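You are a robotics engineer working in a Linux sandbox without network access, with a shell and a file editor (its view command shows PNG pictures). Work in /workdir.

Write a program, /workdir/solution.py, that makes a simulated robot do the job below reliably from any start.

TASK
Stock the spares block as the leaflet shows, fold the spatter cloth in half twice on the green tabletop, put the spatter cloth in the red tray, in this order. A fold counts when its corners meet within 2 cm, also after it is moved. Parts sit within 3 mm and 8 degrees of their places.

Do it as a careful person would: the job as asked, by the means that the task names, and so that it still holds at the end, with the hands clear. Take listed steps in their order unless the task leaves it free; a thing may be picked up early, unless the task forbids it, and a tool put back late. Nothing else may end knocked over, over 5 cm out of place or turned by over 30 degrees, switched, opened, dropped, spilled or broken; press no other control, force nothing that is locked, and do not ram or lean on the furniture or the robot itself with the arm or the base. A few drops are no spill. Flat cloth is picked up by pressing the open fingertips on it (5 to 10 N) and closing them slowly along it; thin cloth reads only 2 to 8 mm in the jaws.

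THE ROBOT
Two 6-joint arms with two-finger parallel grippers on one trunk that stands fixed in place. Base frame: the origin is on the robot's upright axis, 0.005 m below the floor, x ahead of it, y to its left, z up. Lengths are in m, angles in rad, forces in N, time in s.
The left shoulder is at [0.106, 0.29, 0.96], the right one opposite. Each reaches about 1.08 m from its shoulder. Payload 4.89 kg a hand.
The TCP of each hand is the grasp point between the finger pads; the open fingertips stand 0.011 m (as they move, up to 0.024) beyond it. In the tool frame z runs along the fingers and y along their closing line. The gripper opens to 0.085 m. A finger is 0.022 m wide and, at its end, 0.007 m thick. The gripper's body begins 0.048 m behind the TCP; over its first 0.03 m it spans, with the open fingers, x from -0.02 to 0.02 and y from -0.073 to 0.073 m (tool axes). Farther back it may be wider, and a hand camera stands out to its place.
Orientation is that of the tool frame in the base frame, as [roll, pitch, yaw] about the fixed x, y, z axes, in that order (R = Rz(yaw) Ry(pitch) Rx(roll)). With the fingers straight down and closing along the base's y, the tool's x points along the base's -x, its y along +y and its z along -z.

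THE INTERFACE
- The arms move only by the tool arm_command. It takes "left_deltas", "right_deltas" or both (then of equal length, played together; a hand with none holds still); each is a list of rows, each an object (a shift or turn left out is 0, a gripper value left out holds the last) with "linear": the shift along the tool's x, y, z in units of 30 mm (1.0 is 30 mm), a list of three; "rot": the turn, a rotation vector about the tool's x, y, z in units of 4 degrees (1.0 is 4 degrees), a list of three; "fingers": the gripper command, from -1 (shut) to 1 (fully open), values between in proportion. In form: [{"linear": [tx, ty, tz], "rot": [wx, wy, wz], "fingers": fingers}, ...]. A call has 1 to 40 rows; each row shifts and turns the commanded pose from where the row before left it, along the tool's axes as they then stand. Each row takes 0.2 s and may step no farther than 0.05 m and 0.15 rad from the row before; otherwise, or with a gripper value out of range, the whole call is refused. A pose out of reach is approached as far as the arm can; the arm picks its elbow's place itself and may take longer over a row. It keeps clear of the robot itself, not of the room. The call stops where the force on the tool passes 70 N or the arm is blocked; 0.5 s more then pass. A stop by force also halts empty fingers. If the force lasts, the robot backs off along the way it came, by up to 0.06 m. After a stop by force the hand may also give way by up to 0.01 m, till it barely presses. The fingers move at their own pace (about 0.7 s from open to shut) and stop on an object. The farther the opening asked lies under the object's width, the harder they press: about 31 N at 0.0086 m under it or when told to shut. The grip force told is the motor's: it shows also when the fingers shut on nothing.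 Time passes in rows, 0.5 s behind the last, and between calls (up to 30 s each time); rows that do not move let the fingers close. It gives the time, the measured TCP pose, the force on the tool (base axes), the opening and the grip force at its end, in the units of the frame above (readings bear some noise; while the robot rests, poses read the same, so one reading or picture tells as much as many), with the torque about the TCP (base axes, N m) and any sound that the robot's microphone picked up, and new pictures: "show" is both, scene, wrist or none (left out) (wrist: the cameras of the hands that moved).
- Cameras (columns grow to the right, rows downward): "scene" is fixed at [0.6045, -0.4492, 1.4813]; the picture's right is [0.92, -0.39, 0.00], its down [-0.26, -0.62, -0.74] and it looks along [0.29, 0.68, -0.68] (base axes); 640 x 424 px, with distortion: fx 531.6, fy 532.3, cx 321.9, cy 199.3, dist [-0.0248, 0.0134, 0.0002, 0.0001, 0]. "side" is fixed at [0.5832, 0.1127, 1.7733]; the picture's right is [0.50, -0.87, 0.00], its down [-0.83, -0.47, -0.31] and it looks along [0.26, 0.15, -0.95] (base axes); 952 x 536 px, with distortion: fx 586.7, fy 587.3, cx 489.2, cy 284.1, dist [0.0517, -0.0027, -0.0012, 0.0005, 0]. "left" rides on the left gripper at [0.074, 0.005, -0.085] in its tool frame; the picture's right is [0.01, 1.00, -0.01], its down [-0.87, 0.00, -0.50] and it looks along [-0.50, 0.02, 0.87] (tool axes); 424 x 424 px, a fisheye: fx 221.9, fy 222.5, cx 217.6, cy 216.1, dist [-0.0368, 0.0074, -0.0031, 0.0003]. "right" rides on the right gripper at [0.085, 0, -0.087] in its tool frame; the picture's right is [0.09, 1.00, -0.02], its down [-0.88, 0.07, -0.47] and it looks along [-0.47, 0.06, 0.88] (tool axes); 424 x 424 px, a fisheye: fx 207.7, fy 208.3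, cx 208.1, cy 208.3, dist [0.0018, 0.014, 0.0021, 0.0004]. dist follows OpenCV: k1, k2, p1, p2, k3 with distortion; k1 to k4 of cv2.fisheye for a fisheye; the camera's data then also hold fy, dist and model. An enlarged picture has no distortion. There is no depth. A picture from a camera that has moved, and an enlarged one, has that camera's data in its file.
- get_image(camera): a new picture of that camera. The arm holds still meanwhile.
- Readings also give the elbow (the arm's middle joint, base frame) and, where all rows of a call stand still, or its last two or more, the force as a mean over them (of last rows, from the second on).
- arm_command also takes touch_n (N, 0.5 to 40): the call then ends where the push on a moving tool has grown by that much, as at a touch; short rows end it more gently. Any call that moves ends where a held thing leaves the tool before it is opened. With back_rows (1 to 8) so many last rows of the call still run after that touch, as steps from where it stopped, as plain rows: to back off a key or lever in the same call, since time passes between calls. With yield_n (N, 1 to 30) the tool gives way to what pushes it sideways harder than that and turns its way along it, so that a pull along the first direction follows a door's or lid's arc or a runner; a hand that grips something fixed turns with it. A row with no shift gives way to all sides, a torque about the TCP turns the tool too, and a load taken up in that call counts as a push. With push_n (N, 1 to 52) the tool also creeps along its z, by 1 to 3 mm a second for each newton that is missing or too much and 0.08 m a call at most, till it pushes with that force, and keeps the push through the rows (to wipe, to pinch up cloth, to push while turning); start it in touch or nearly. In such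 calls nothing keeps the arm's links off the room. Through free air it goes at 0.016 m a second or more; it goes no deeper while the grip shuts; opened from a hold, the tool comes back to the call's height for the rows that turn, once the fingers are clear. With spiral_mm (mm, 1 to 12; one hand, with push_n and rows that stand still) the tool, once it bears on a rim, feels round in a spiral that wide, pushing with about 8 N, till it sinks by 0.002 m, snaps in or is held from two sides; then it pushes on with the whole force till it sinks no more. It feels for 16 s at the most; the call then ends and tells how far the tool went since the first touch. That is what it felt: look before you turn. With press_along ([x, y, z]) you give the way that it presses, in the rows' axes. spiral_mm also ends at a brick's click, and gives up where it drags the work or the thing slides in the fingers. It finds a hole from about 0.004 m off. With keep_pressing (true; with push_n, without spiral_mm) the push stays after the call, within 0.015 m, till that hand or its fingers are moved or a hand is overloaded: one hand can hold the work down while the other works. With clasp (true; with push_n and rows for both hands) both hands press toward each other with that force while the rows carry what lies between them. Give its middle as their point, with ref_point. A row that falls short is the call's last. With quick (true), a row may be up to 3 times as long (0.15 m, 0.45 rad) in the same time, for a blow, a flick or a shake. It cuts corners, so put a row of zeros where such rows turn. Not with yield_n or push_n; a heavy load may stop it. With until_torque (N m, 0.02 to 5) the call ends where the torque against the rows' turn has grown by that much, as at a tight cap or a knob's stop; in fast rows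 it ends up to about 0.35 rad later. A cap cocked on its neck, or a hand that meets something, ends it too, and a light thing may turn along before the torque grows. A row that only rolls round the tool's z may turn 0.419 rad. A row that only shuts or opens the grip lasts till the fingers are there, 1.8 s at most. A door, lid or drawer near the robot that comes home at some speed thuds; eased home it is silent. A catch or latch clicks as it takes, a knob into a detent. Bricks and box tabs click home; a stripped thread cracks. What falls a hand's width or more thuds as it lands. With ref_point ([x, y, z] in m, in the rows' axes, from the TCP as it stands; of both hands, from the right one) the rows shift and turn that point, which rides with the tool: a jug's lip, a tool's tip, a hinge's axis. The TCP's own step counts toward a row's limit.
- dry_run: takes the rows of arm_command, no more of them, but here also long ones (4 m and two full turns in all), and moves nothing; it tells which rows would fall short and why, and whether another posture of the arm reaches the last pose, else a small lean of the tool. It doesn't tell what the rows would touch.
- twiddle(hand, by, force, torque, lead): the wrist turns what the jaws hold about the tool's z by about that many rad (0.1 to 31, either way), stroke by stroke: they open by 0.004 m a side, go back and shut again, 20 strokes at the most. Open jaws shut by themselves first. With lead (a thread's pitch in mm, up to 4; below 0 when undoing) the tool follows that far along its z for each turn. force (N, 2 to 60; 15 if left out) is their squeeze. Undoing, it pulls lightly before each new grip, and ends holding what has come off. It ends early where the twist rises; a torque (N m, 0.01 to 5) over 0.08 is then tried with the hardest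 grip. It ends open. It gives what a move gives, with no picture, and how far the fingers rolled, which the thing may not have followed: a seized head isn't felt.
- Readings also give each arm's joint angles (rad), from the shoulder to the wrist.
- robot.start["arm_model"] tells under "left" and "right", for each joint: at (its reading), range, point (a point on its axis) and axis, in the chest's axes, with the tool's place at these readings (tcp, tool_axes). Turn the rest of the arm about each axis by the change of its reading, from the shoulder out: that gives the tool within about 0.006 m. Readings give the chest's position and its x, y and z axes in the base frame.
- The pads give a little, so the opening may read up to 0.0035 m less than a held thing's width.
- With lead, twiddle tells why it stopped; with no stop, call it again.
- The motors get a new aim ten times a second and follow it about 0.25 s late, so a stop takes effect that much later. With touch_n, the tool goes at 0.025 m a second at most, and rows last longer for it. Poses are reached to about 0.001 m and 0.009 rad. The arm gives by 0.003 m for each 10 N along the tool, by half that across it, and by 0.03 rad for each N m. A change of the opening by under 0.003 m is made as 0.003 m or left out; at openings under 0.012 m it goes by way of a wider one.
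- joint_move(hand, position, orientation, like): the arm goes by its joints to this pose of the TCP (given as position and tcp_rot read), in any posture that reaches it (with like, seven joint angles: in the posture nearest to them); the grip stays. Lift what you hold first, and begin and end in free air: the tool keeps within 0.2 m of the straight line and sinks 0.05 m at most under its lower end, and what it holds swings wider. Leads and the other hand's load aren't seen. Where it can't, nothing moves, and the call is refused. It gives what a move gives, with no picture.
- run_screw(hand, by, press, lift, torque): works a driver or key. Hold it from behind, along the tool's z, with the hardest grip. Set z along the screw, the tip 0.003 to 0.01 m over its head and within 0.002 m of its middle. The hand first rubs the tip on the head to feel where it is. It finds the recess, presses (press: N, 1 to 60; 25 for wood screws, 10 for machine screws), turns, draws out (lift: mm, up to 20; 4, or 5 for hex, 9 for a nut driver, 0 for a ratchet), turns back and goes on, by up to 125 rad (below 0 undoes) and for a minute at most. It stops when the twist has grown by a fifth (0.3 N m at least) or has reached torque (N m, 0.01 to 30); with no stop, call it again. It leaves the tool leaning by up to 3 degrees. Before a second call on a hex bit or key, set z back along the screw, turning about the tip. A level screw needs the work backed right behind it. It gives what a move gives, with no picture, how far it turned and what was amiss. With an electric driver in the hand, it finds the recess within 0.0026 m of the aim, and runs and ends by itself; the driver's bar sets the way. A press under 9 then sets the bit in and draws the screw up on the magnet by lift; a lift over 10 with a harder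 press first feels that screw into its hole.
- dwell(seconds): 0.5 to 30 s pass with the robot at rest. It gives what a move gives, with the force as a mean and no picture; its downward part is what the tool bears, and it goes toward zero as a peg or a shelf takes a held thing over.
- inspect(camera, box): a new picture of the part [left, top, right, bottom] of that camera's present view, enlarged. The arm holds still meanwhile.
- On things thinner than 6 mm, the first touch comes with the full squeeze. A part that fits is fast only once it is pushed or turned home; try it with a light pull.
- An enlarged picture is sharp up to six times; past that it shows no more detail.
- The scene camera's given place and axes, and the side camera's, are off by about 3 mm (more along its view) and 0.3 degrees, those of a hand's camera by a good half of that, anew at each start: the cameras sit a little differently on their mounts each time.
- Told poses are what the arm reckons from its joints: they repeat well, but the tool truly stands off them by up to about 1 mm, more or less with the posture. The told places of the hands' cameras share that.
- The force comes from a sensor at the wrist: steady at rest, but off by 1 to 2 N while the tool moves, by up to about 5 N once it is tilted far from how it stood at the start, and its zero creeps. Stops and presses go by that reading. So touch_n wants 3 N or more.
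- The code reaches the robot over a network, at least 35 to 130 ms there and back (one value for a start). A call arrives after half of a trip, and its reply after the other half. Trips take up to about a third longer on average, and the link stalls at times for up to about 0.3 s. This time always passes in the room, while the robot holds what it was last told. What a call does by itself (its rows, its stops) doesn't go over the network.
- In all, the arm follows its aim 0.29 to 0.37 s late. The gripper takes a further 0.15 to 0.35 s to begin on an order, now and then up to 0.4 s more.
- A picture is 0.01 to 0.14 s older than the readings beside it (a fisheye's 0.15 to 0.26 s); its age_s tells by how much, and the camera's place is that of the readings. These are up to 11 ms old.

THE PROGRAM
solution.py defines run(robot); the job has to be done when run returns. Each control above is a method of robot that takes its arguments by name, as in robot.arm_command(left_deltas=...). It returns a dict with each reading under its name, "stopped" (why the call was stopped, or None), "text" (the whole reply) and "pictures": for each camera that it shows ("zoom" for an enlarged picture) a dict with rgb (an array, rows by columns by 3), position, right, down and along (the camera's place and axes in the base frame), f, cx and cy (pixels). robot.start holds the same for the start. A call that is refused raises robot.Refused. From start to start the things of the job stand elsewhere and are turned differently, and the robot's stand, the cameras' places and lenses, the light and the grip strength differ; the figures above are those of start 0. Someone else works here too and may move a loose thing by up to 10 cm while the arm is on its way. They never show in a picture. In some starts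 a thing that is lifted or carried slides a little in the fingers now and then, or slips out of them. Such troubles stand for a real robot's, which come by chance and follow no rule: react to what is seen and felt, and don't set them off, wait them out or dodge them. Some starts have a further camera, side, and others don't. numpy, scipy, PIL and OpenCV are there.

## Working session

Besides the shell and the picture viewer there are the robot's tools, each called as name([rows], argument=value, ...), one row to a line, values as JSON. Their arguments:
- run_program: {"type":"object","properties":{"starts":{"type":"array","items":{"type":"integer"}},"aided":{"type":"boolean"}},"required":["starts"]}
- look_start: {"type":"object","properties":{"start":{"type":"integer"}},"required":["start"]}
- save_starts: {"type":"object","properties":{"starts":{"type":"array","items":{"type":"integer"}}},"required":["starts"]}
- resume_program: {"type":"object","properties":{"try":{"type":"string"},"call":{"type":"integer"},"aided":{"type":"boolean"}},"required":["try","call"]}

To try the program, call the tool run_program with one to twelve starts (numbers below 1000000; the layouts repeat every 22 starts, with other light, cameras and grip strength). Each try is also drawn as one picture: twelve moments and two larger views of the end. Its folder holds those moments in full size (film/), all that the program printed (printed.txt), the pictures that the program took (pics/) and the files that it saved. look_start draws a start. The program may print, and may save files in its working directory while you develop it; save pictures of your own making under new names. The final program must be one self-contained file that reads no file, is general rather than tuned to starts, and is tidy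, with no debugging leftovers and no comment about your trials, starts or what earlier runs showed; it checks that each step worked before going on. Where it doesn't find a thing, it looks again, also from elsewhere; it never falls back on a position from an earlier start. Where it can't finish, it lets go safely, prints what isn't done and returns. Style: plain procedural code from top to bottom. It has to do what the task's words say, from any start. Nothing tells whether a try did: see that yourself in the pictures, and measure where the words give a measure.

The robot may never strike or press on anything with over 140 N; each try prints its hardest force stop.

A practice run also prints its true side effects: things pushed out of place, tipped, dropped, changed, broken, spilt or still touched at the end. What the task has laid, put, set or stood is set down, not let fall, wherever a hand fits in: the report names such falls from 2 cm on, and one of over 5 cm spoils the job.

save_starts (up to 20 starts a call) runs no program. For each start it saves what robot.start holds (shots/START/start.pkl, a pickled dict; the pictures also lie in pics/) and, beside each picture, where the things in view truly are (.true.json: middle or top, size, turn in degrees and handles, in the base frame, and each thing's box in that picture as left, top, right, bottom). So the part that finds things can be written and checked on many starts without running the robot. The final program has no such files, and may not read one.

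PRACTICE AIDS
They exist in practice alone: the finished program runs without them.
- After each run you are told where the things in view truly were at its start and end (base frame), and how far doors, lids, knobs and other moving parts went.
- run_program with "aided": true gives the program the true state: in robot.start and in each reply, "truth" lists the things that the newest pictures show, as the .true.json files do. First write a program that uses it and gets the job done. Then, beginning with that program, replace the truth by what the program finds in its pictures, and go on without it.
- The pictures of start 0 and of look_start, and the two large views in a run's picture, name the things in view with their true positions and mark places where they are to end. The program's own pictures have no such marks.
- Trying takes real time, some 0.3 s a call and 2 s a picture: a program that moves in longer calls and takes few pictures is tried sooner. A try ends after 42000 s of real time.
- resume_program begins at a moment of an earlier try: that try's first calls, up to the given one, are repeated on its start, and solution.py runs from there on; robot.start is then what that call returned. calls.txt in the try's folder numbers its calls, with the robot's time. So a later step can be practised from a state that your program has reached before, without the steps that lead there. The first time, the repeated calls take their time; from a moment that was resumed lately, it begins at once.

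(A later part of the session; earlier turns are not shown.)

```bash
cd /workdir && sed -n 1400,1769p solution.py
```

```text
def folds_in(shape):
    """How often the cloth is folded in half, by its size against its size when flat; None if it lies otherwise."""
    sides = np.sort([shape["length"], shape["width"]]) / S["flat"]
    for folds, expected in enumerate(((1, 1), (0.5, 1), (0.5, 0.5))):
        if shape["fill"] > 0.88 and np.abs(sides - expected).max() < 0.1:
            return folds
    return None


def seen_corner(hand, edge, facing):
    """The corner on a hand's side of an edge of the cloth that faces in a direction, as that hand sees it."""
    outward = OUTWARD[hand] * S["leftward"]
    expected = edge[0] + edge[2] / 2 * outward
    points = cloth_points(look(hand), expected, 0.09, 0.001)
    corner = expected if points is None else cloth_corner(points, outward, facing)
    return corner if np.linalg.norm(corner - expected) < 0.07 else expected


# ---------------------------------------------------------------- sliding and clamping the cloth

# The cloth is slid over the table's edge and clamped there, one finger under it and one on it.
# A hold gives for each hand how far to the left of an edge's middle it clamps, and how far it is swung round.
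FLAT_OVERHANG, STRIP_OVERHANG, CORNER_OVERHANG = 0.021, 0.029, 0.031
FLAT_INSET, STRIP_INSET = 0.03, 0.024
EDGE_GAP, CLAMP_TILT, CLAMP_OPENING, SWUNG_APART = 0.003, 1.0, 0.062, 0.35
# The lower fingertip's way round the overhang to the table's face, as (ahead, height, lean, opening).
WAY_IN = [(-0.04, 0.14, 0.6, CLAMP_OPENING), (-0.044, 0.02, CLAMP_TILT, CLAMP_OPENING),
          (-0.038, -0.025, CLAMP_TILT, CLAMP_OPENING), (-0.012, -0.031, CLAMP_TILT, CLAMP_OPENING),
          (0, -0.022, CLAMP_TILT, CLAMP_OPENING)]
# A held edge's way down to its place, as (distance short of it, height, share of the last lean).
LANDING = [(0.038, 0.05, 0.7), (0.014, 0.022, 1), (0.007, 0.006, 1)]


def holding_cloth(hands):
    return all(0.001 < S["width"][hand] < 0.012 for hand in hands)


def leaning(hand, pose_at, wanted):
    """Of the poses that a function gives for a lean, one in reach and clear of things, nearest to the wanted lean."""
    poses = [pose_at(wanted + change) for change in sorted(np.linspace(-0.4, 1.2, 33), key=abs)]
    balls = obstacles(on_block(0.0, 0.0, 0.0))
    return max(poses, key=lambda pose: min(clearance(pose, 0.022, balls), 0.002) if reaches(hand, *pose, 0.03) else -1)


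def lower_fingertip(R, opening):
    return R @ [0, -math.copysign(opening / 2, R[2, 1]), fingertip(opening)]


def clamp_pose(hand, hold, edge, ahead, height, tilt, opening=0.0):
    """A hand's pose with its lower fingertip so far ahead of an edge and above it, and its camera outward."""
    (middle, inward, _), (aside, swing) = edge, hold[hand]
    left, way = cross(UP, inward), turn(UP, swing) @ inward
    tip = middle + aside * left + ahead * inward + height * UP
    clamping = tool_frame(lean(way, CLAMP_TILT), OUTWARD[hand] * lean(way, CLAMP_TILT + math.pi / 2))

    def pose_at(tilt):
        R = turn(left, CLAMP_TILT - tilt) @ clamping
        return tip - lower_fingertip(R, opening), R
    return leaning(hand, pose_at, tilt) if tilt < CLAMP_TILT else pose_at(tilt)


def at_corners(width, inset):
    return {hand: OUTWARD[hand] * (width / 2 - inset) for hand in HANDS}


def best_hold(asides, side):
    """The least swung hold that the arms can take at a place along the table's edge, or None.

    Two hands that clamp close together are swung apart.
    """
    rim, both = (on_table(0, side), S["inward"], 0), len(asides) > 1
    apart = SWUNG_APART * (both and asides["left"] < 0.09)
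    for swing in (0, -0.15, -0.3, -0.45, -0.6) if both else (0,):
        hold = {hand: (aside, swing - OUTWARD[hand] * apart) for hand, aside in asides.items()}
        if all(reaches(hand, *clamp_pose(hand, hold, rim, *point)) for hand in hold
               for point in WAY_IN[1:] + [(-0.015, 0, CLAMP_TILT), (-0.02, 0.13, CLAMP_TILT)]):
            return hold
    return None


def best_side(asides, wanted, length, width):
    """The place along the table's edge where a cloth of this size lies clear of other things and is easy to clamp."""
    others = S["clutter"][depth_behind_edge(S["clutter"]) < length] @ S["leftward"]

    def cost(side):
        holds = [best_hold(asides, side + error) for error in (-0.01, 0.01)]
        swing = max(-swing for hold in holds for _, swing in hold.values()) if all(holds) else 100
        gap = np.abs(others - side).min(initial=1) - width / 2
        return 8 * max(0.025 - gap, 0) + abs(side - wanted) + 0.5 * swing
    return min(wanted + np.arange(-0.2, 0.201, 0.01), key=cost)


def angle_to_inward(direction):
    return math.atan2(-direction @ S["leftward"], direction @ S["inward"])


def slide_cloth(presses, closing, opening, pivot, goals):
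    """Press the fingers of each hand on a point of the cloth and lead a pivot through goals (point, angle turned).

    Gives whether the cloth still lay where it was seen.
    """
    def route(hand, closing):
        poses = []
        for goal, angle in [(pivot, 0)] + goals:
            point, span = goal + turn(UP, angle) @ (presses[hand] - pivot), turn(UP, angle) @ closing
            away = cross(span, UP) * np.sign(cross(span, UP) @ (point - S["arm"][hand]["shoulder"]))
            poses.append(leaning(hand, lambda tilt: tip_pose(point, tool_frame(lean(away, tilt), span), opening), 0))
        return poses

    def winding(hand, poses):
        rolls = [posture(hand, *pose)[1] for pose in poses]
        return np.abs(rolls).max() + 10 * (abs(rolls[-1] - rolls[0] + goals[-1][1]) > 2)

    routes = {hand: min(route(hand, closing), route(hand, -closing), key=lambda poses: winding(hand, poses)) for hand in presses}
    go_high({hand: raised(poses[0], 0.14) for hand, poses in routes.items()})
    move_together({hand: [raised(poses[0], 0.04)] for hand, poses in routes.items()}, opening=opening)
    if not all(arrived(hand, raised(poses[0], 0.04)) and within(cloth_points(look(hand), presses[hand], 0.1), S["cloth"], 0.03)
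               for hand, poses in routes.items()):
        return False
    move_together({hand: [raised(poses[0], 0.012)] for hand, poses in routes.items()}, step=0.015)
    move_together({hand: [raised(poses[0], 0.001)] for hand, poses in routes.items()}, step=0.0015, touch_n=3)
    send({hand: [S["aim"][hand]] * 7 for hand in routes}, push_n=5)
    move_together({hand: [raised(pose, (S["aim"][hand][0] - poses[0][0])[2]) for pose in poses[1:]]
                   for hand, poses in routes.items()}, step=0.006, swing=0.07, push_n=5)
    move_together({hand: [raised(S["aim"][hand], 0.04)] for hand in routes}, step=0.02)
    S["cloth"] = goals[-1][0] + (S["cloth"] - pivot) @ turn(UP, goals[-1][1]).T
    S["open"] = turn(UP, goals[-1][1]) @ S["open"]
    return True


def shape_as_expected(hand):
    """The cloth's shape if it lies where it was slid to, else None."""
    expected = S["cloth"]
    shape = see_cloth(hand)
    return shape if within(shape["outline"], expected, 0.03) and depth_behind_edge(shape["outline"]).min() < -0.005 else None


def turn_to_edge(hand, shape, along, overhang, asides):
    """Turn the folded cloth so that a direction in it points away from the robot and its near end overhangs the table.

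    Gives its shape there, or None.
    """
    centre, length, angle = shape["centre"], np.ptp(shape["outline"] @ along), angle_to_inward(along)
    side = best_side(asides, centre @ S["leftward"], length, 0.2)
    goals = [(on_table(length / 2 + 0.01, side), angle)] * (abs(angle) > 0.3)
    goals.append((on_table(((centre - shape["outline"]) @ along).max() - overhang, side), angle))
    return shape_as_expected(hand) if slide_cloth({hand: centre}, along, FULL_OPENING, centre, goals) else None


def carry_cloth(hold, edge, path, **options):
    """Lead the hands along a path of (ahead, height, lean) from an edge; whether they still hold the cloth."""
    reply = move_together({hand: [clamp_pose(hand, hold, edge, *point) for point in path] for hand in hold}, **options)
    return not reply["stopped"] and holding_cloth(hold)


def work_fingers(hold, edge, path):
    """Move the hands and their fingers together through a path of (ahead, height, lean, opening), a row each."""
    send({hand: [clamp_pose(hand, hold, edge, *point) for point in path] for hand in hold}, [point[3] for point in path])


def feel_edge(shape):
    """Note the table's front edge as a fingertip of each hand feels it in front of the flat cloth."""
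    asides, felt = at_corners(shape["width"], FLAT_INSET), {}
    side = best_side(asides, shape["centre"] @ S["leftward"], 0.06, shape["width"])
    hold, rim = best_hold(asides, side), (on_table(0, side), S["inward"], 0)
    require(hold, "the table's edge is out of reach")
    go_high({hand: clamp_pose(hand, hold, rim, *WAY_IN[0]) for hand in hold})
    carry_cloth(hold, rim, [(-0.018, height, CLAMP_TILT, 0.04) for height in (0.03, -0.012)], opening=0.04)
    for hand in hold:
        touched = move(hand, [clamp_pose(hand, hold, rim, 0.014, -0.012, CLAMP_TILT, 0.04)], step=0.0012, touch_n=4)["stopped"]
        p, R = S["pose"][hand]
        felt[hand] = p + lower_fingertip(R, 0.04) + 0.011 * abs(R[:, 0] @ S["inward"]) * S["inward"]
        move(hand, [clamp_pose(hand, hold, rim, -0.018, height, CLAMP_TILT, 0.04) for height in (-0.012, 0.03)])
        require(touched, "the table's edge could not be felt")
    S["leftward"] = unit(at_height(felt["left"] - felt["right"], 0))
    S["inward"] = cross(S["leftward"], UP)
    S["front"] = felt["left"] @ S["inward"]


def clamp_overhang(asides, middle):
    """Clamp the cloth beside a point that overhangs the table; gives the hold and the depth of the bite, or None."""
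    hold = best_hold(asides, middle @ S["leftward"])
    if not hold:
        return None
    gap = EDGE_GAP + max(0.011 * abs(math.sin(swing)) for _, swing in hold.values())
    rim = (on_table(-gap, middle @ S["leftward"]), S["inward"], 0)
    go_high({hand: clamp_pose(hand, hold, rim, *WAY_IN[0]) for hand in hold})
    carry_cloth(hold, rim, WAY_IN[1:-1], opening=CLAMP_OPENING)
    carry_cloth(hold, rim, WAY_IN[-1:], step=0.003, touch_n=4)
    if all(arrived(hand, clamp_pose(hand, hold, rim, *WAY_IN[-1])) for hand in hold):
        work_fingers(hold, rim, np.linspace(WAY_IN[-1], (0, -0.008, CLAMP_TILT, 0.016), 12))
        work_fingers(hold, rim, [(0, 0.002, CLAMP_TILT, 0)] * 9)
        if holding_cloth(hold):
            return hold, (rim[0] - middle) @ S["inward"]
        work_fingers(hold, rim, [(0, -0.008, CLAMP_TILT, 0.02)] * 4)
    carry_cloth(hold, rim, [(-0.04, -0.008, CLAMP_TILT, 0.02), WAY_IN[1]])
    return None


def lay_edge(hold, edge, bite, tilt, level, approach=LANDING):
    """Lower the held edge onto an edge, the fingers leaning toward the cloth, and draw them off it."""
    way = math.copysign(1, tilt)
    path = [(way * (bite + ahead), level + height, share * tilt) for ahead, height, share in approach]
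    carry_cloth(hold, edge, path, step=0.012)
    work_fingers(hold, edge, [(*path[-1], opening) for opening in (0.014, 0.018, 0.022, 0.022)])
    carry_cloth(hold, edge, [(-0.008 * way, level + height, tilt, 0.022) for height in (bite + 0.006, 0.09)], step=0.01)


# ---------------------------------------------------------------- folding the cloth and putting it away

def fold_first(hand, shape):
    """Hang the cloth from its near corners, lay its lower half down away from the robot and bring the corners back."""
    middle, inward, width = near_edge(shape)
    left, asides = cross(UP, inward), at_corners(width, FLAT_INSET)
    presses = {hand: middle + 0.042 * inward + 0.95 * aside * left for hand, aside in asides.items()}
    side = best_side(asides, middle @ S["leftward"], shape["length"] - FLAT_OVERHANG, width)
    shape = (slide_cloth(presses, left, 0.03, middle, [(on_table(-FLAT_OVERHANG, side), angle_to_inward(inward))])
             and shape_as_expected(hand))
    clamped = shape and clamp_overhang(asides, near_edge(shape)[0])
    if not clamped:
        return
    hold, bite = clamped
    hang, laid = shape["length"] - bite, (on_table(0.03, side), S["inward"], width)
    if (carry_cloth(hold, laid, [(-0.03, 0.04, CLAMP_TILT), (0.05, 0.16, 0.5), (0.05, hang + 0.015, 0.1),
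                                 (0, hang + 0.015, 0)], step=0.02)
            and carry_cloth(hold, laid, [(0, hang - 0.005, 0), (0.035, hang - 0.045, 0), (0.15, 0.115, 0.1),
                                         (0.09, 0.1, 0.3)], step=0.012)):
        laid = edge_between(*(seen_corner(name, laid, -S["inward"]) for name in HANDS))
    # The upper edge is gathered to the lower one's width and set off by what the layers shift in the second fold.
    asides = at_corners(np.clip(laid[2] + 0.005, width - 0.018, width), FLAT_INSET)
    offset = 0.003 * OUTWARD[hand] - 0.001
    hold = {name: (asides[name] + offset, swing) for name, (_, swing) in hold.items()}
    lay_edge(hold, laid, bite - 0.005, 0.95, 0.005)
    expect_cloth(laid, shape["length"] / 2)
    S["open"] = -laid[1]


def fold_second(hand, shape):
    """Turn the strip end on, draw it toward the robot by its near corners and turn these over onto the far ones."""
    along = shape["ahead"] if shape["length"] > shape["width"] else cross(UP, shape["ahead"])
    along = along * OUTWARD[hand] * np.sign(cross(UP, along) @ S["open"])
    shape = turn_to_edge(hand, shape, along, STRIP_OVERHANG, at_corners(S["flat"] / 2, STRIP_INSET))
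    near = shape and near_edge(shape)
    clamped = near and clamp_overhang(at_corners(near[2], STRIP_INSET), near[0])
    if not clamped:
        return
    (hold, bite), half, side = clamped, shape["length"] / 2, near[0] @ S["leftward"]
    arc = [((bite - half) * math.cos(angle), (half - bite) * math.sin(angle), 0.6 - 0.6 * angle)
           for angle in np.linspace(0.2, 1.1, 5)]
    carry_cloth(hold, (on_table(0.028, side), S["inward"], 0), arc, step=0.012)

    # The far end is taken square to the way from the held open corner to the far one.
    outward = OUTWARD[hand] * near[2] / 2
    corner = seen_corner(hand, (on_table(half + 0.015, side), S["inward"], near[2]), S["inward"])
    way = unit(corner - on_table(0, side + outward))
    far = (corner - outward * cross(UP, way), way, near[2])
    other, crease, radius = HANDS[hand == "left"], (far[0] - half * way, way, 0), half - bite - 0.011
    arcs = {hand: [(radius * math.sin(angle), radius * math.cos(angle), -0.3 - 0.25 * angle) for angle in (0.2, 0.7, 1.25)],
            other: [(0.84 * radius * math.sin(angle), 0.91 * radius * math.cos(angle), 0.2) for angle in (0.2, 0.6, 1.0)]}
    slack = {**hold, hand: (hold[hand][0] - 0.007 * OUTWARD[hand], hold[hand][1])}
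    move_together({name: [clamp_pose(name, slack, crease, *point) for point in arcs[name]] for name in HANDS}, step=0.012)

    # From here the stiff folded side sinks by itself; held any longer, it would drag the lower half along.
    helper, (ahead, height, tilt) = {other: hold.pop(other)}, arcs[other][-1]
    work_fingers(helper, crease, [(ahead + 0.008 * k, height + 0.008 * k, tilt, 0.014) for k in (0, 0, *range(7))])
    carry_cloth(helper, (crease[0] - 1.5 * outward * S["leftward"], S["inward"], 0), [(0.06, 0.2, 0, 0.014)])
    lay_edge(hold, far, bite + 0.004, -0.75, 0.008, LANDING[1:])
    expect_cloth(far, -half)
    S["open"] = S["inward"] + OUTWARD[hand] * S["leftward"]


def diagonal(shape, direction):
    """The direction of the cloth's diagonal that is nearest to a given one."""
    return max((unit(corner - at_height(shape["centre"], corner[2])) for corner in rectangle(shape["outline"])),
               key=lambda way: way @ direction)


def see_tray(hand, hold, height):
    """Carry the cloth to where the hand's camera sees all of the tray past it, and note the tray's place."""
    for aside in (0.12, 0.16, 0.08):
        middle = at_height(S["tray"].mean(0), S["top"])
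        way = unit(at_height(middle - S["arm"][hand]["shoulder"], 0))
        if not carry_cloth(hold, (middle - OUTWARD[hand] * aside * cross(UP, way), way, 0), [(-0.14, height, 0.2)], step=0.02):
            return False
        area, corners = find_tray(look(hand), middle, 0.35)
        if area:
            S["tray"] = corners
            if area > 0.025:
                return True
    return False


def place_in_tray(hand, hold, length, bite):
    """The held corner's place and the cloth's direction, along that diagonal of the tray which suits the hand best."""
    middle = at_height(S["tray"].mean(0), S["top"] + TRAY_FLOOR)

    def cost(laid):
        first, last = (clamp_pose(hand, hold, laid, *point) for point in ((length, length, 0.2), (bite, 0.01, 0.45)))
        return (10 * (not (reaches(hand, *first) and reaches(hand, *last))) + first[1][2, 2]
                + abs(posture(hand, *last)[1] - posture(hand, *S["aim"][hand])[1])
                - 100 * min(clearance(last, 0.022, obstacles(last[0])), 0.02))
    return min(((middle - length / 2 * way, way, 0) for way in map(unit, S["tray"] - S["tray"].mean(0))), key=cost)


def carry_to_tray(hand, shape):
    """Hang the folded cloth from its open corner, set the opposite one into the tray's far corner and lay it down."""
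    shape = turn_to_edge(hand, shape, diagonal(shape, -S["open"]), CORNER_OVERHANG, {hand: 0})
    if not shape:
        return
    along = diagonal(shape, S["inward"])
    extent = (shape["outline"] - shape["centre"]) @ along
    corner, length = shape["centre"] + extent.min() * along, np.ptp(extent)
    clamped = clamp_overhang({hand: 0}, corner)
    if not clamped:
        return
    hold, bite = clamped
    hang, laid = length - bite, (on_table(0.02, corner @ S["leftward"]), S["inward"], 0)
    if (carry_cloth(hold, laid, [(-0.02, 0.04, CLAMP_TILT), (0.05, hang, 0.5), (0.05, hang + 0.1, 0.2)], step=0.02)
            and see_tray(hand, hold, hang + 0.1)):
        laid = place_in_tray(hand, hold, length, bite)
    carry_cloth(hold, laid, [(length - 0.008, hang + height, 0.2) for height in (0.1, 0.02)], step=0.02)
    carry_cloth(hold, laid, [(length - 0.012, hang - 0.005, 0.25), (length - 0.07, hang - 0.045, 0.3)], step=0.012)
    lay_edge(hold, laid, bite - 0.005, 0.45, 0.002)
    S["cloth"] = laid[0] + (S["cloth"] - corner) @ turn(UP, -angle_to_inward(laid[1])).T
    S["open"] = -laid[1]


def fold_and_stow(hand):
    """Look at the cloth and do what is due, till it lies in the tray folded twice."""
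    shape = see_cloth(hand)
    S["flat"], S["open"] = (shape["length"] + shape["width"]) / 2, -S["inward"]
    feel_edge(shape)
    for _ in range(14):
        shape = see_cloth(hand)
        centre, folds = shape["centre"], folds_in(shape)
        if depth_behind_edge(shape["outline"]).min() < -0.012:
            slide_cloth({hand: centre}, S["leftward"], FULL_OPENING, centre, [(centre + 0.05 * S["inward"], 0)])
            continue
        require(folds is not None, "the cloth lies in a heap")
        if folds == 2 and within(shape["outline"], S["tray"], 0.006):
            return
        require(depth_in(S["tray"], centre) < -0.03, "the cloth lies on the tray's rim")
        (fold_first, fold_second, carry_to_tray)[folds](hand, shape)
    raise RuntimeError("the cloth could not be taken hold of")


# ---------------------------------------------------------------- the job

def let_go():
    """Set down whatever a hand still holds, and bring both hands clear of the work."""
    for hand in HANDS:
        if S["width"][hand] > 0.001 and S["grip"][hand] > 8:
            p, R = S["aim"][hand]
            move(hand, [(at_height(p, S["top"] + 0.03), R)], step=0.005, touch_n=4)
            set_fingers(hand, S["width"][hand] + 0.015)
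    go_high({})


def run(robot):
    begin(robot)
    to_do = ["stock the spares block", "fold the spatter cloth twice and put it in the red tray"]
    try:
        stock_block(find_workplace())
        to_do.pop(0)
        fold_and_stow(nearest_hand(S["tray"].mean(0)))
    except (RuntimeError, robot.Refused) as trouble:
        print(f"Stopped: {trouble}. Not done: {'; '.join(to_do)}.")
    let_go()
```

```bash
cd /workdir && ls runs/072_start173; head -30 runs/072_start173/calls.txt | cut -c1-200; for s in 170 171 172 173 174 175 176 177 178 179; do echo == $s; grep -n -i -E "left the|slip|thud|sound|lost|leaves" runs/072_start$s/calls.txt | cut -c1-220 | head; done
```

```text
calls.txt
film
film.png
pics
printed.txt
solution.py
1 5.5 s arm_command
2 5.6 s get_image
3 8.0 s arm_command
4 8.1 s get_image
5 8.5 s inspect
6 12.3 s arm_command
7 12.4 s inspect
8 13.9 s arm_command
9 14.1 s inspect
10 17.2 s arm_command
11 17.3 s inspect
12 20.4 s arm_command
13 20.6 s inspect
14 24.5 s arm_command
15 24.6 s get_image
16 24.9 s inspect
17 25.7 s inspect
18 28.3 s inspect
19 30.0 s inspect
20 33.6 s arm_command
21 40.3 s arm_command
22 41.7 s arm_command
23 45.9 s arm_command
24 46.0 s inspect
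25 49.1 s arm_command
26 51.5 s arm_command
27 53.3 s arm_command
28 56.4 s arm_command
29 56.5 s inspect
30 57.6 s arm_command
== 170
== 171
== 172
== 173
== 174
== 175
== 176
== 177
== 178
== 179
```

View /workdir/runs/072_start173/film.png

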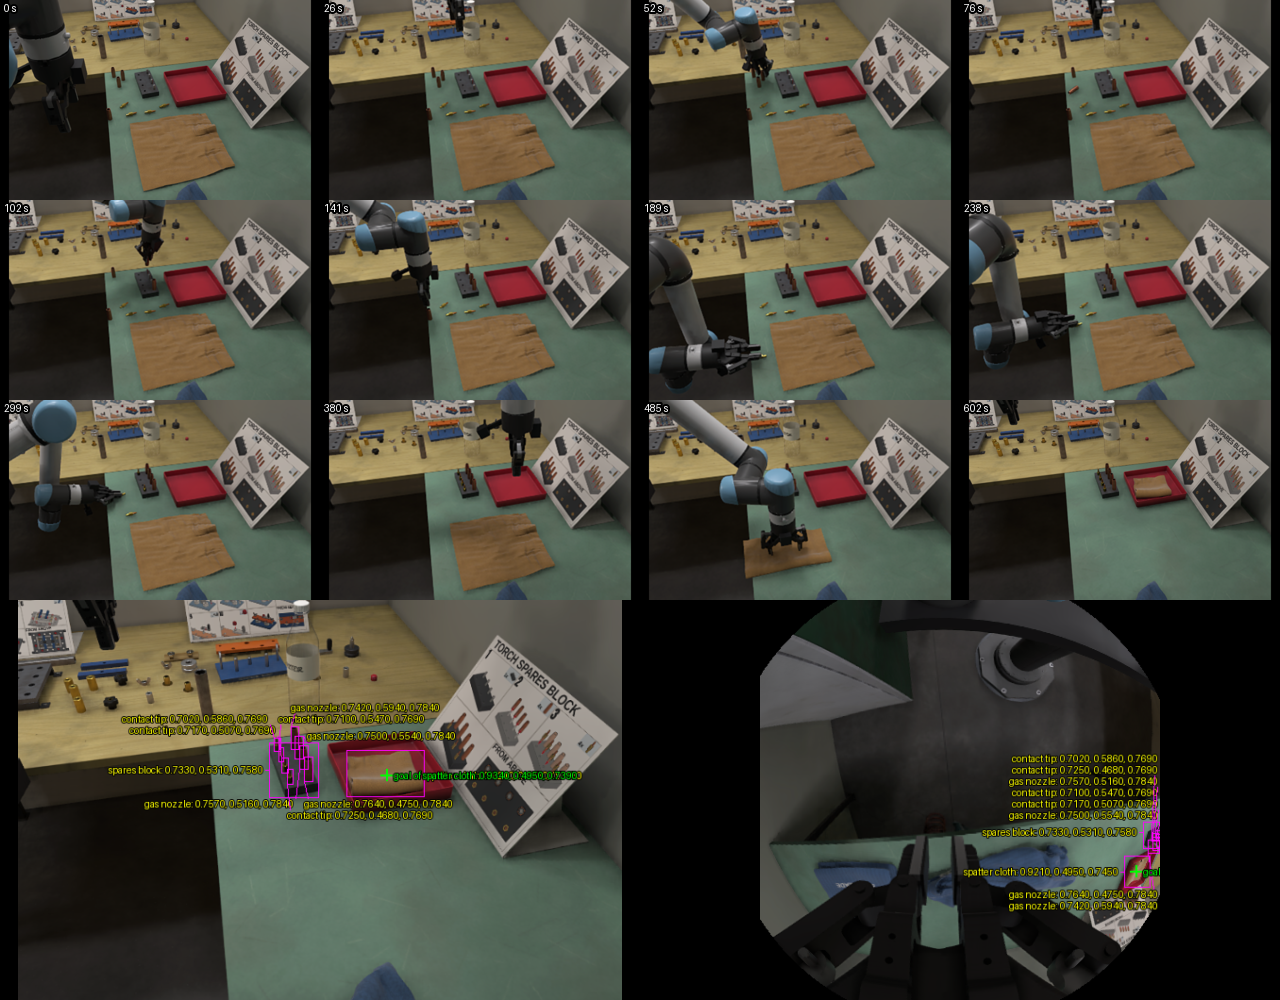

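```bash
cd /workdir && sed -n 30,62p runs/072_start173/calls.txt | tr '\n' ';'; echo; ls runs/072_start173/pics | grep png | head -40 | tr '\n' ' '; echo; cat tmp/mont.py; for s in 170 171 172 173 174 175 176 177 178 179; do echo -n "$s: "; grep get_image runs/072_start$s/calls.txt | awk '{printf "%s ", $1}'; echo; done
```

```text
30 57.6 s arm_command;31 60.2 s arm_command;32 61.6 s arm_command;33 63.0 s arm_command;34 63.1 s inspect;35 65.9 s arm_command;36 66.0 s inspect;37 67.5 s arm_command;38 69.9 s arm_command;39 71.5 s arm_command;40 73.4 s arm_command;41 76.4 s arm_command;42 76.5 s get_image;43 76.8 s inspect;44 77.5 s inspect;45 79.3 s inspect;46 84.6 s arm_command;47 84.8 s inspect;48 89.7 s arm_command;49 93.2 s arm_command;50 94.2 s arm_command;51 95.6 s arm_command;52 102.0 s arm_command;53 102.1 s inspect;54 103.2 s arm_command;55 104.9 s arm_command;56 106.6 s arm_command;57 112.5 s arm_command;58 113.9 s arm_command;59 115.3 s arm_command;60 115.5 s inspect;61 121.3 s arm_command;62 121.5 s inspect;
000_left.png 000_right.png 000_scene.png 000_side.png 003_left.png 005_left.png 006_zoom.png 009_zoom.png 011_zoom.png 013_zoom.png 016_zoom.png 018_left.png 019_zoom.png 020_zoom.png 022_zoom.png 023_zoom.png 031_zoom.png 037_zoom.png 044_zoom.png 046_zoom.png 054_left.png 055_zoom.png 056_zoom.png 057_zoom.png 060_zoom.png 069_zoom.png 077_zoom.png 080_zoom.png 086_zoom.png 091_zoom.png 094_zoom.png 100_zoom.png 105_zoom.png 108_zoom.png 117_zoom.png 125_zoom.png 131_zoom.png 134_zoom.png 143_zoom.png 151_zoom.png 
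import cv2, numpy as np, sys
def mont(files,out,cols,scale=1.0):
    ims=[cv2.imread(f) for f in files]
    h=max(i.shape[0] for i in ims); w=max(i.shape[1] for i in ims)
    rows=(len(ims)+cols-1)//cols
    M=np.zeros((rows*h,cols*w,3),np.uint8)
    for k,i in enumerate(ims):
        i=i.copy()
        cv2.putText(i,files[k][-28:],(5,14),0,0.45,(0,255,255),1)
        M[(k//cols)*h:(k//cols)*h+i.shape[0],(k%cols)*w:(k%cols)*w+i.shape[1]]=i
    if scale!=1: M=cv2.resize(M,None,fx=scale,fy=scale,interpolation=cv2.INTER_AREA)
    cv2.imwrite(out,M)
if __name__=='__main__':
    mont(sys.argv[4:],sys.argv[1],int(sys.argv[2]),float(sys.argv[3]))
170: 2 4 15 159 163 171 174 175 182 190 191 196 199 206 213 221 224 232 240 247 
171: 2 4 15 160 164 172 175 176 183 191 192 197 200 207 214 222 225 233 241 248 
172: 2 4 15 159 163 171 174 175 182 190 191 196 199 206 213 221 224 232 240 247 
173: 2 4 15 42 174 178 186 189 190 197 205 206 211 214 221 228 236 239 247 255 262 
174: 2 4 15 155 159 167 170 171 178 186 187 192 195 202 209 217 220 228 236 243 
175: 2 4 15 159 163 171 174 175 182 190 191 196 199 206 213 221 224 232 240 247 
176: 2 4 15 162 166 174 177 178 185 193 194 199 202 209 216 224 227 234 242 249 
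177: 2 4 7 18 117 189 193 201 204 205 212 220 221 226 229 236 243 251 254 262 270 277 
178: 2 4 15 158 162 170 173 174 181 189 190 195 198 205 212 220 223 231 239 246 
179: 2 4 15 161 165 173 176 177 184 192 193 198 201 208 215 223 226 234 242 249 
```

View /workdir/runs/072_start177/film.png

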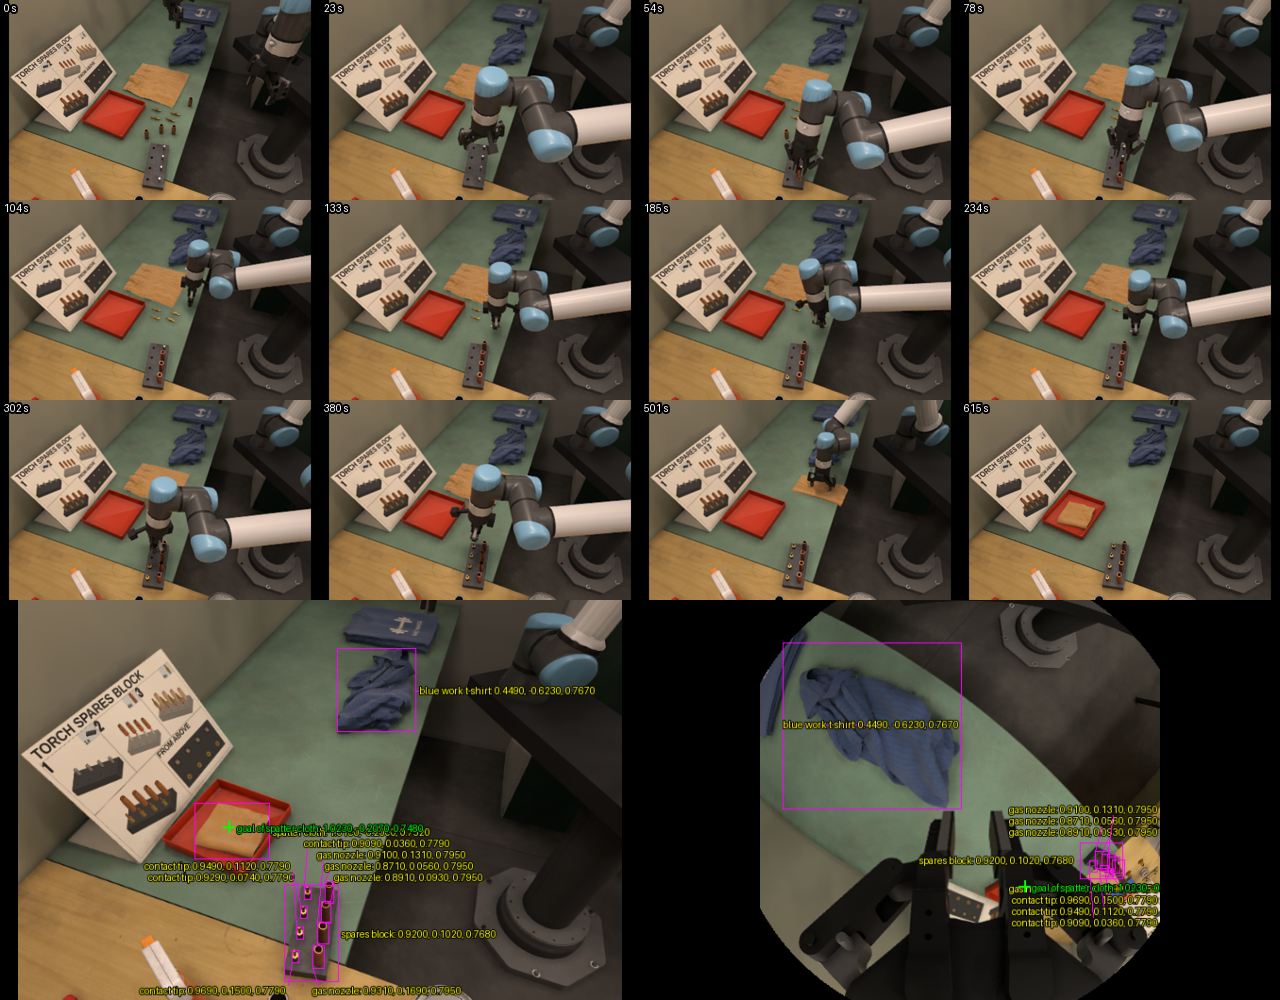

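```bash
cd /workdir && ls runs/072_start177/pics | grep png | sed -n 28,60p | tr '\n' ' '; sed -n 100,122p runs/072_start177/calls.txt | tr '\n' ';'; cd runs/072_start173/pics && python3 ../../../tmp/mont.py ../../../tmp/m.png 4 0.42 044_zoom.png 046_zoom.png 055_zoom.png 060_zoom.png
```

```text
079_zoom.png 085_zoom.png 093_zoom.png 095_zoom.png 105_zoom.png 113_zoom.png 121_zoom.png 123_zoom.png 133_zoom.png 145_left.png 146_zoom.png 147_zoom.png 148_zoom.png 151_zoom.png 160_zoom.png 167_zoom.png 172_zoom.png 174_zoom.png 184_zoom.png 191_zoom.png 198_zoom.png 201_zoom.png 210_zoom.png 217_zoom.png 225_zoom.png 227_left.png 228_zoom.png 229_zoom.png 231_right.png 240_right.png 244_left.png 245_right.png 252_right.png 100 174.5 s arm_command;101 176.7 s arm_command;102 178.2 s arm_command;103 184.9 s arm_command;104 187.6 s arm_command;105 188.8 s arm_command;106 190.1 s arm_command;107 190.2 s inspect;108 198.6 s arm_command;109 202.0 s arm_command;110 202.8 s arm_command;111 204.3 s arm_command;112 205.4 s arm_command;113 208.1 s arm_command;114 209.3 s arm_command;115 210.6 s arm_command;116 215.0 s arm_command;117 215.1 s get_image;118 215.4 s inspect;119 216.0 s inspect;120 218.2 s inspect;121 222.6 s arm_command;122 222.7 s inspect;
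```

View /workdir/tmp/m.png

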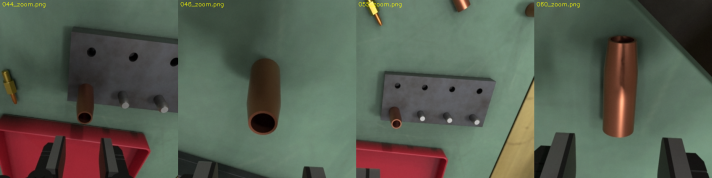

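```bash
cd /workdir/runs/072_start177/pics && python3 ../../../tmp/mont.py ../../../tmp/m.png 5 0.55 123_zoom.png 133_zoom.png 146_zoom.png 148_zoom.png 151_zoom.png
```

```text
(no output)
```

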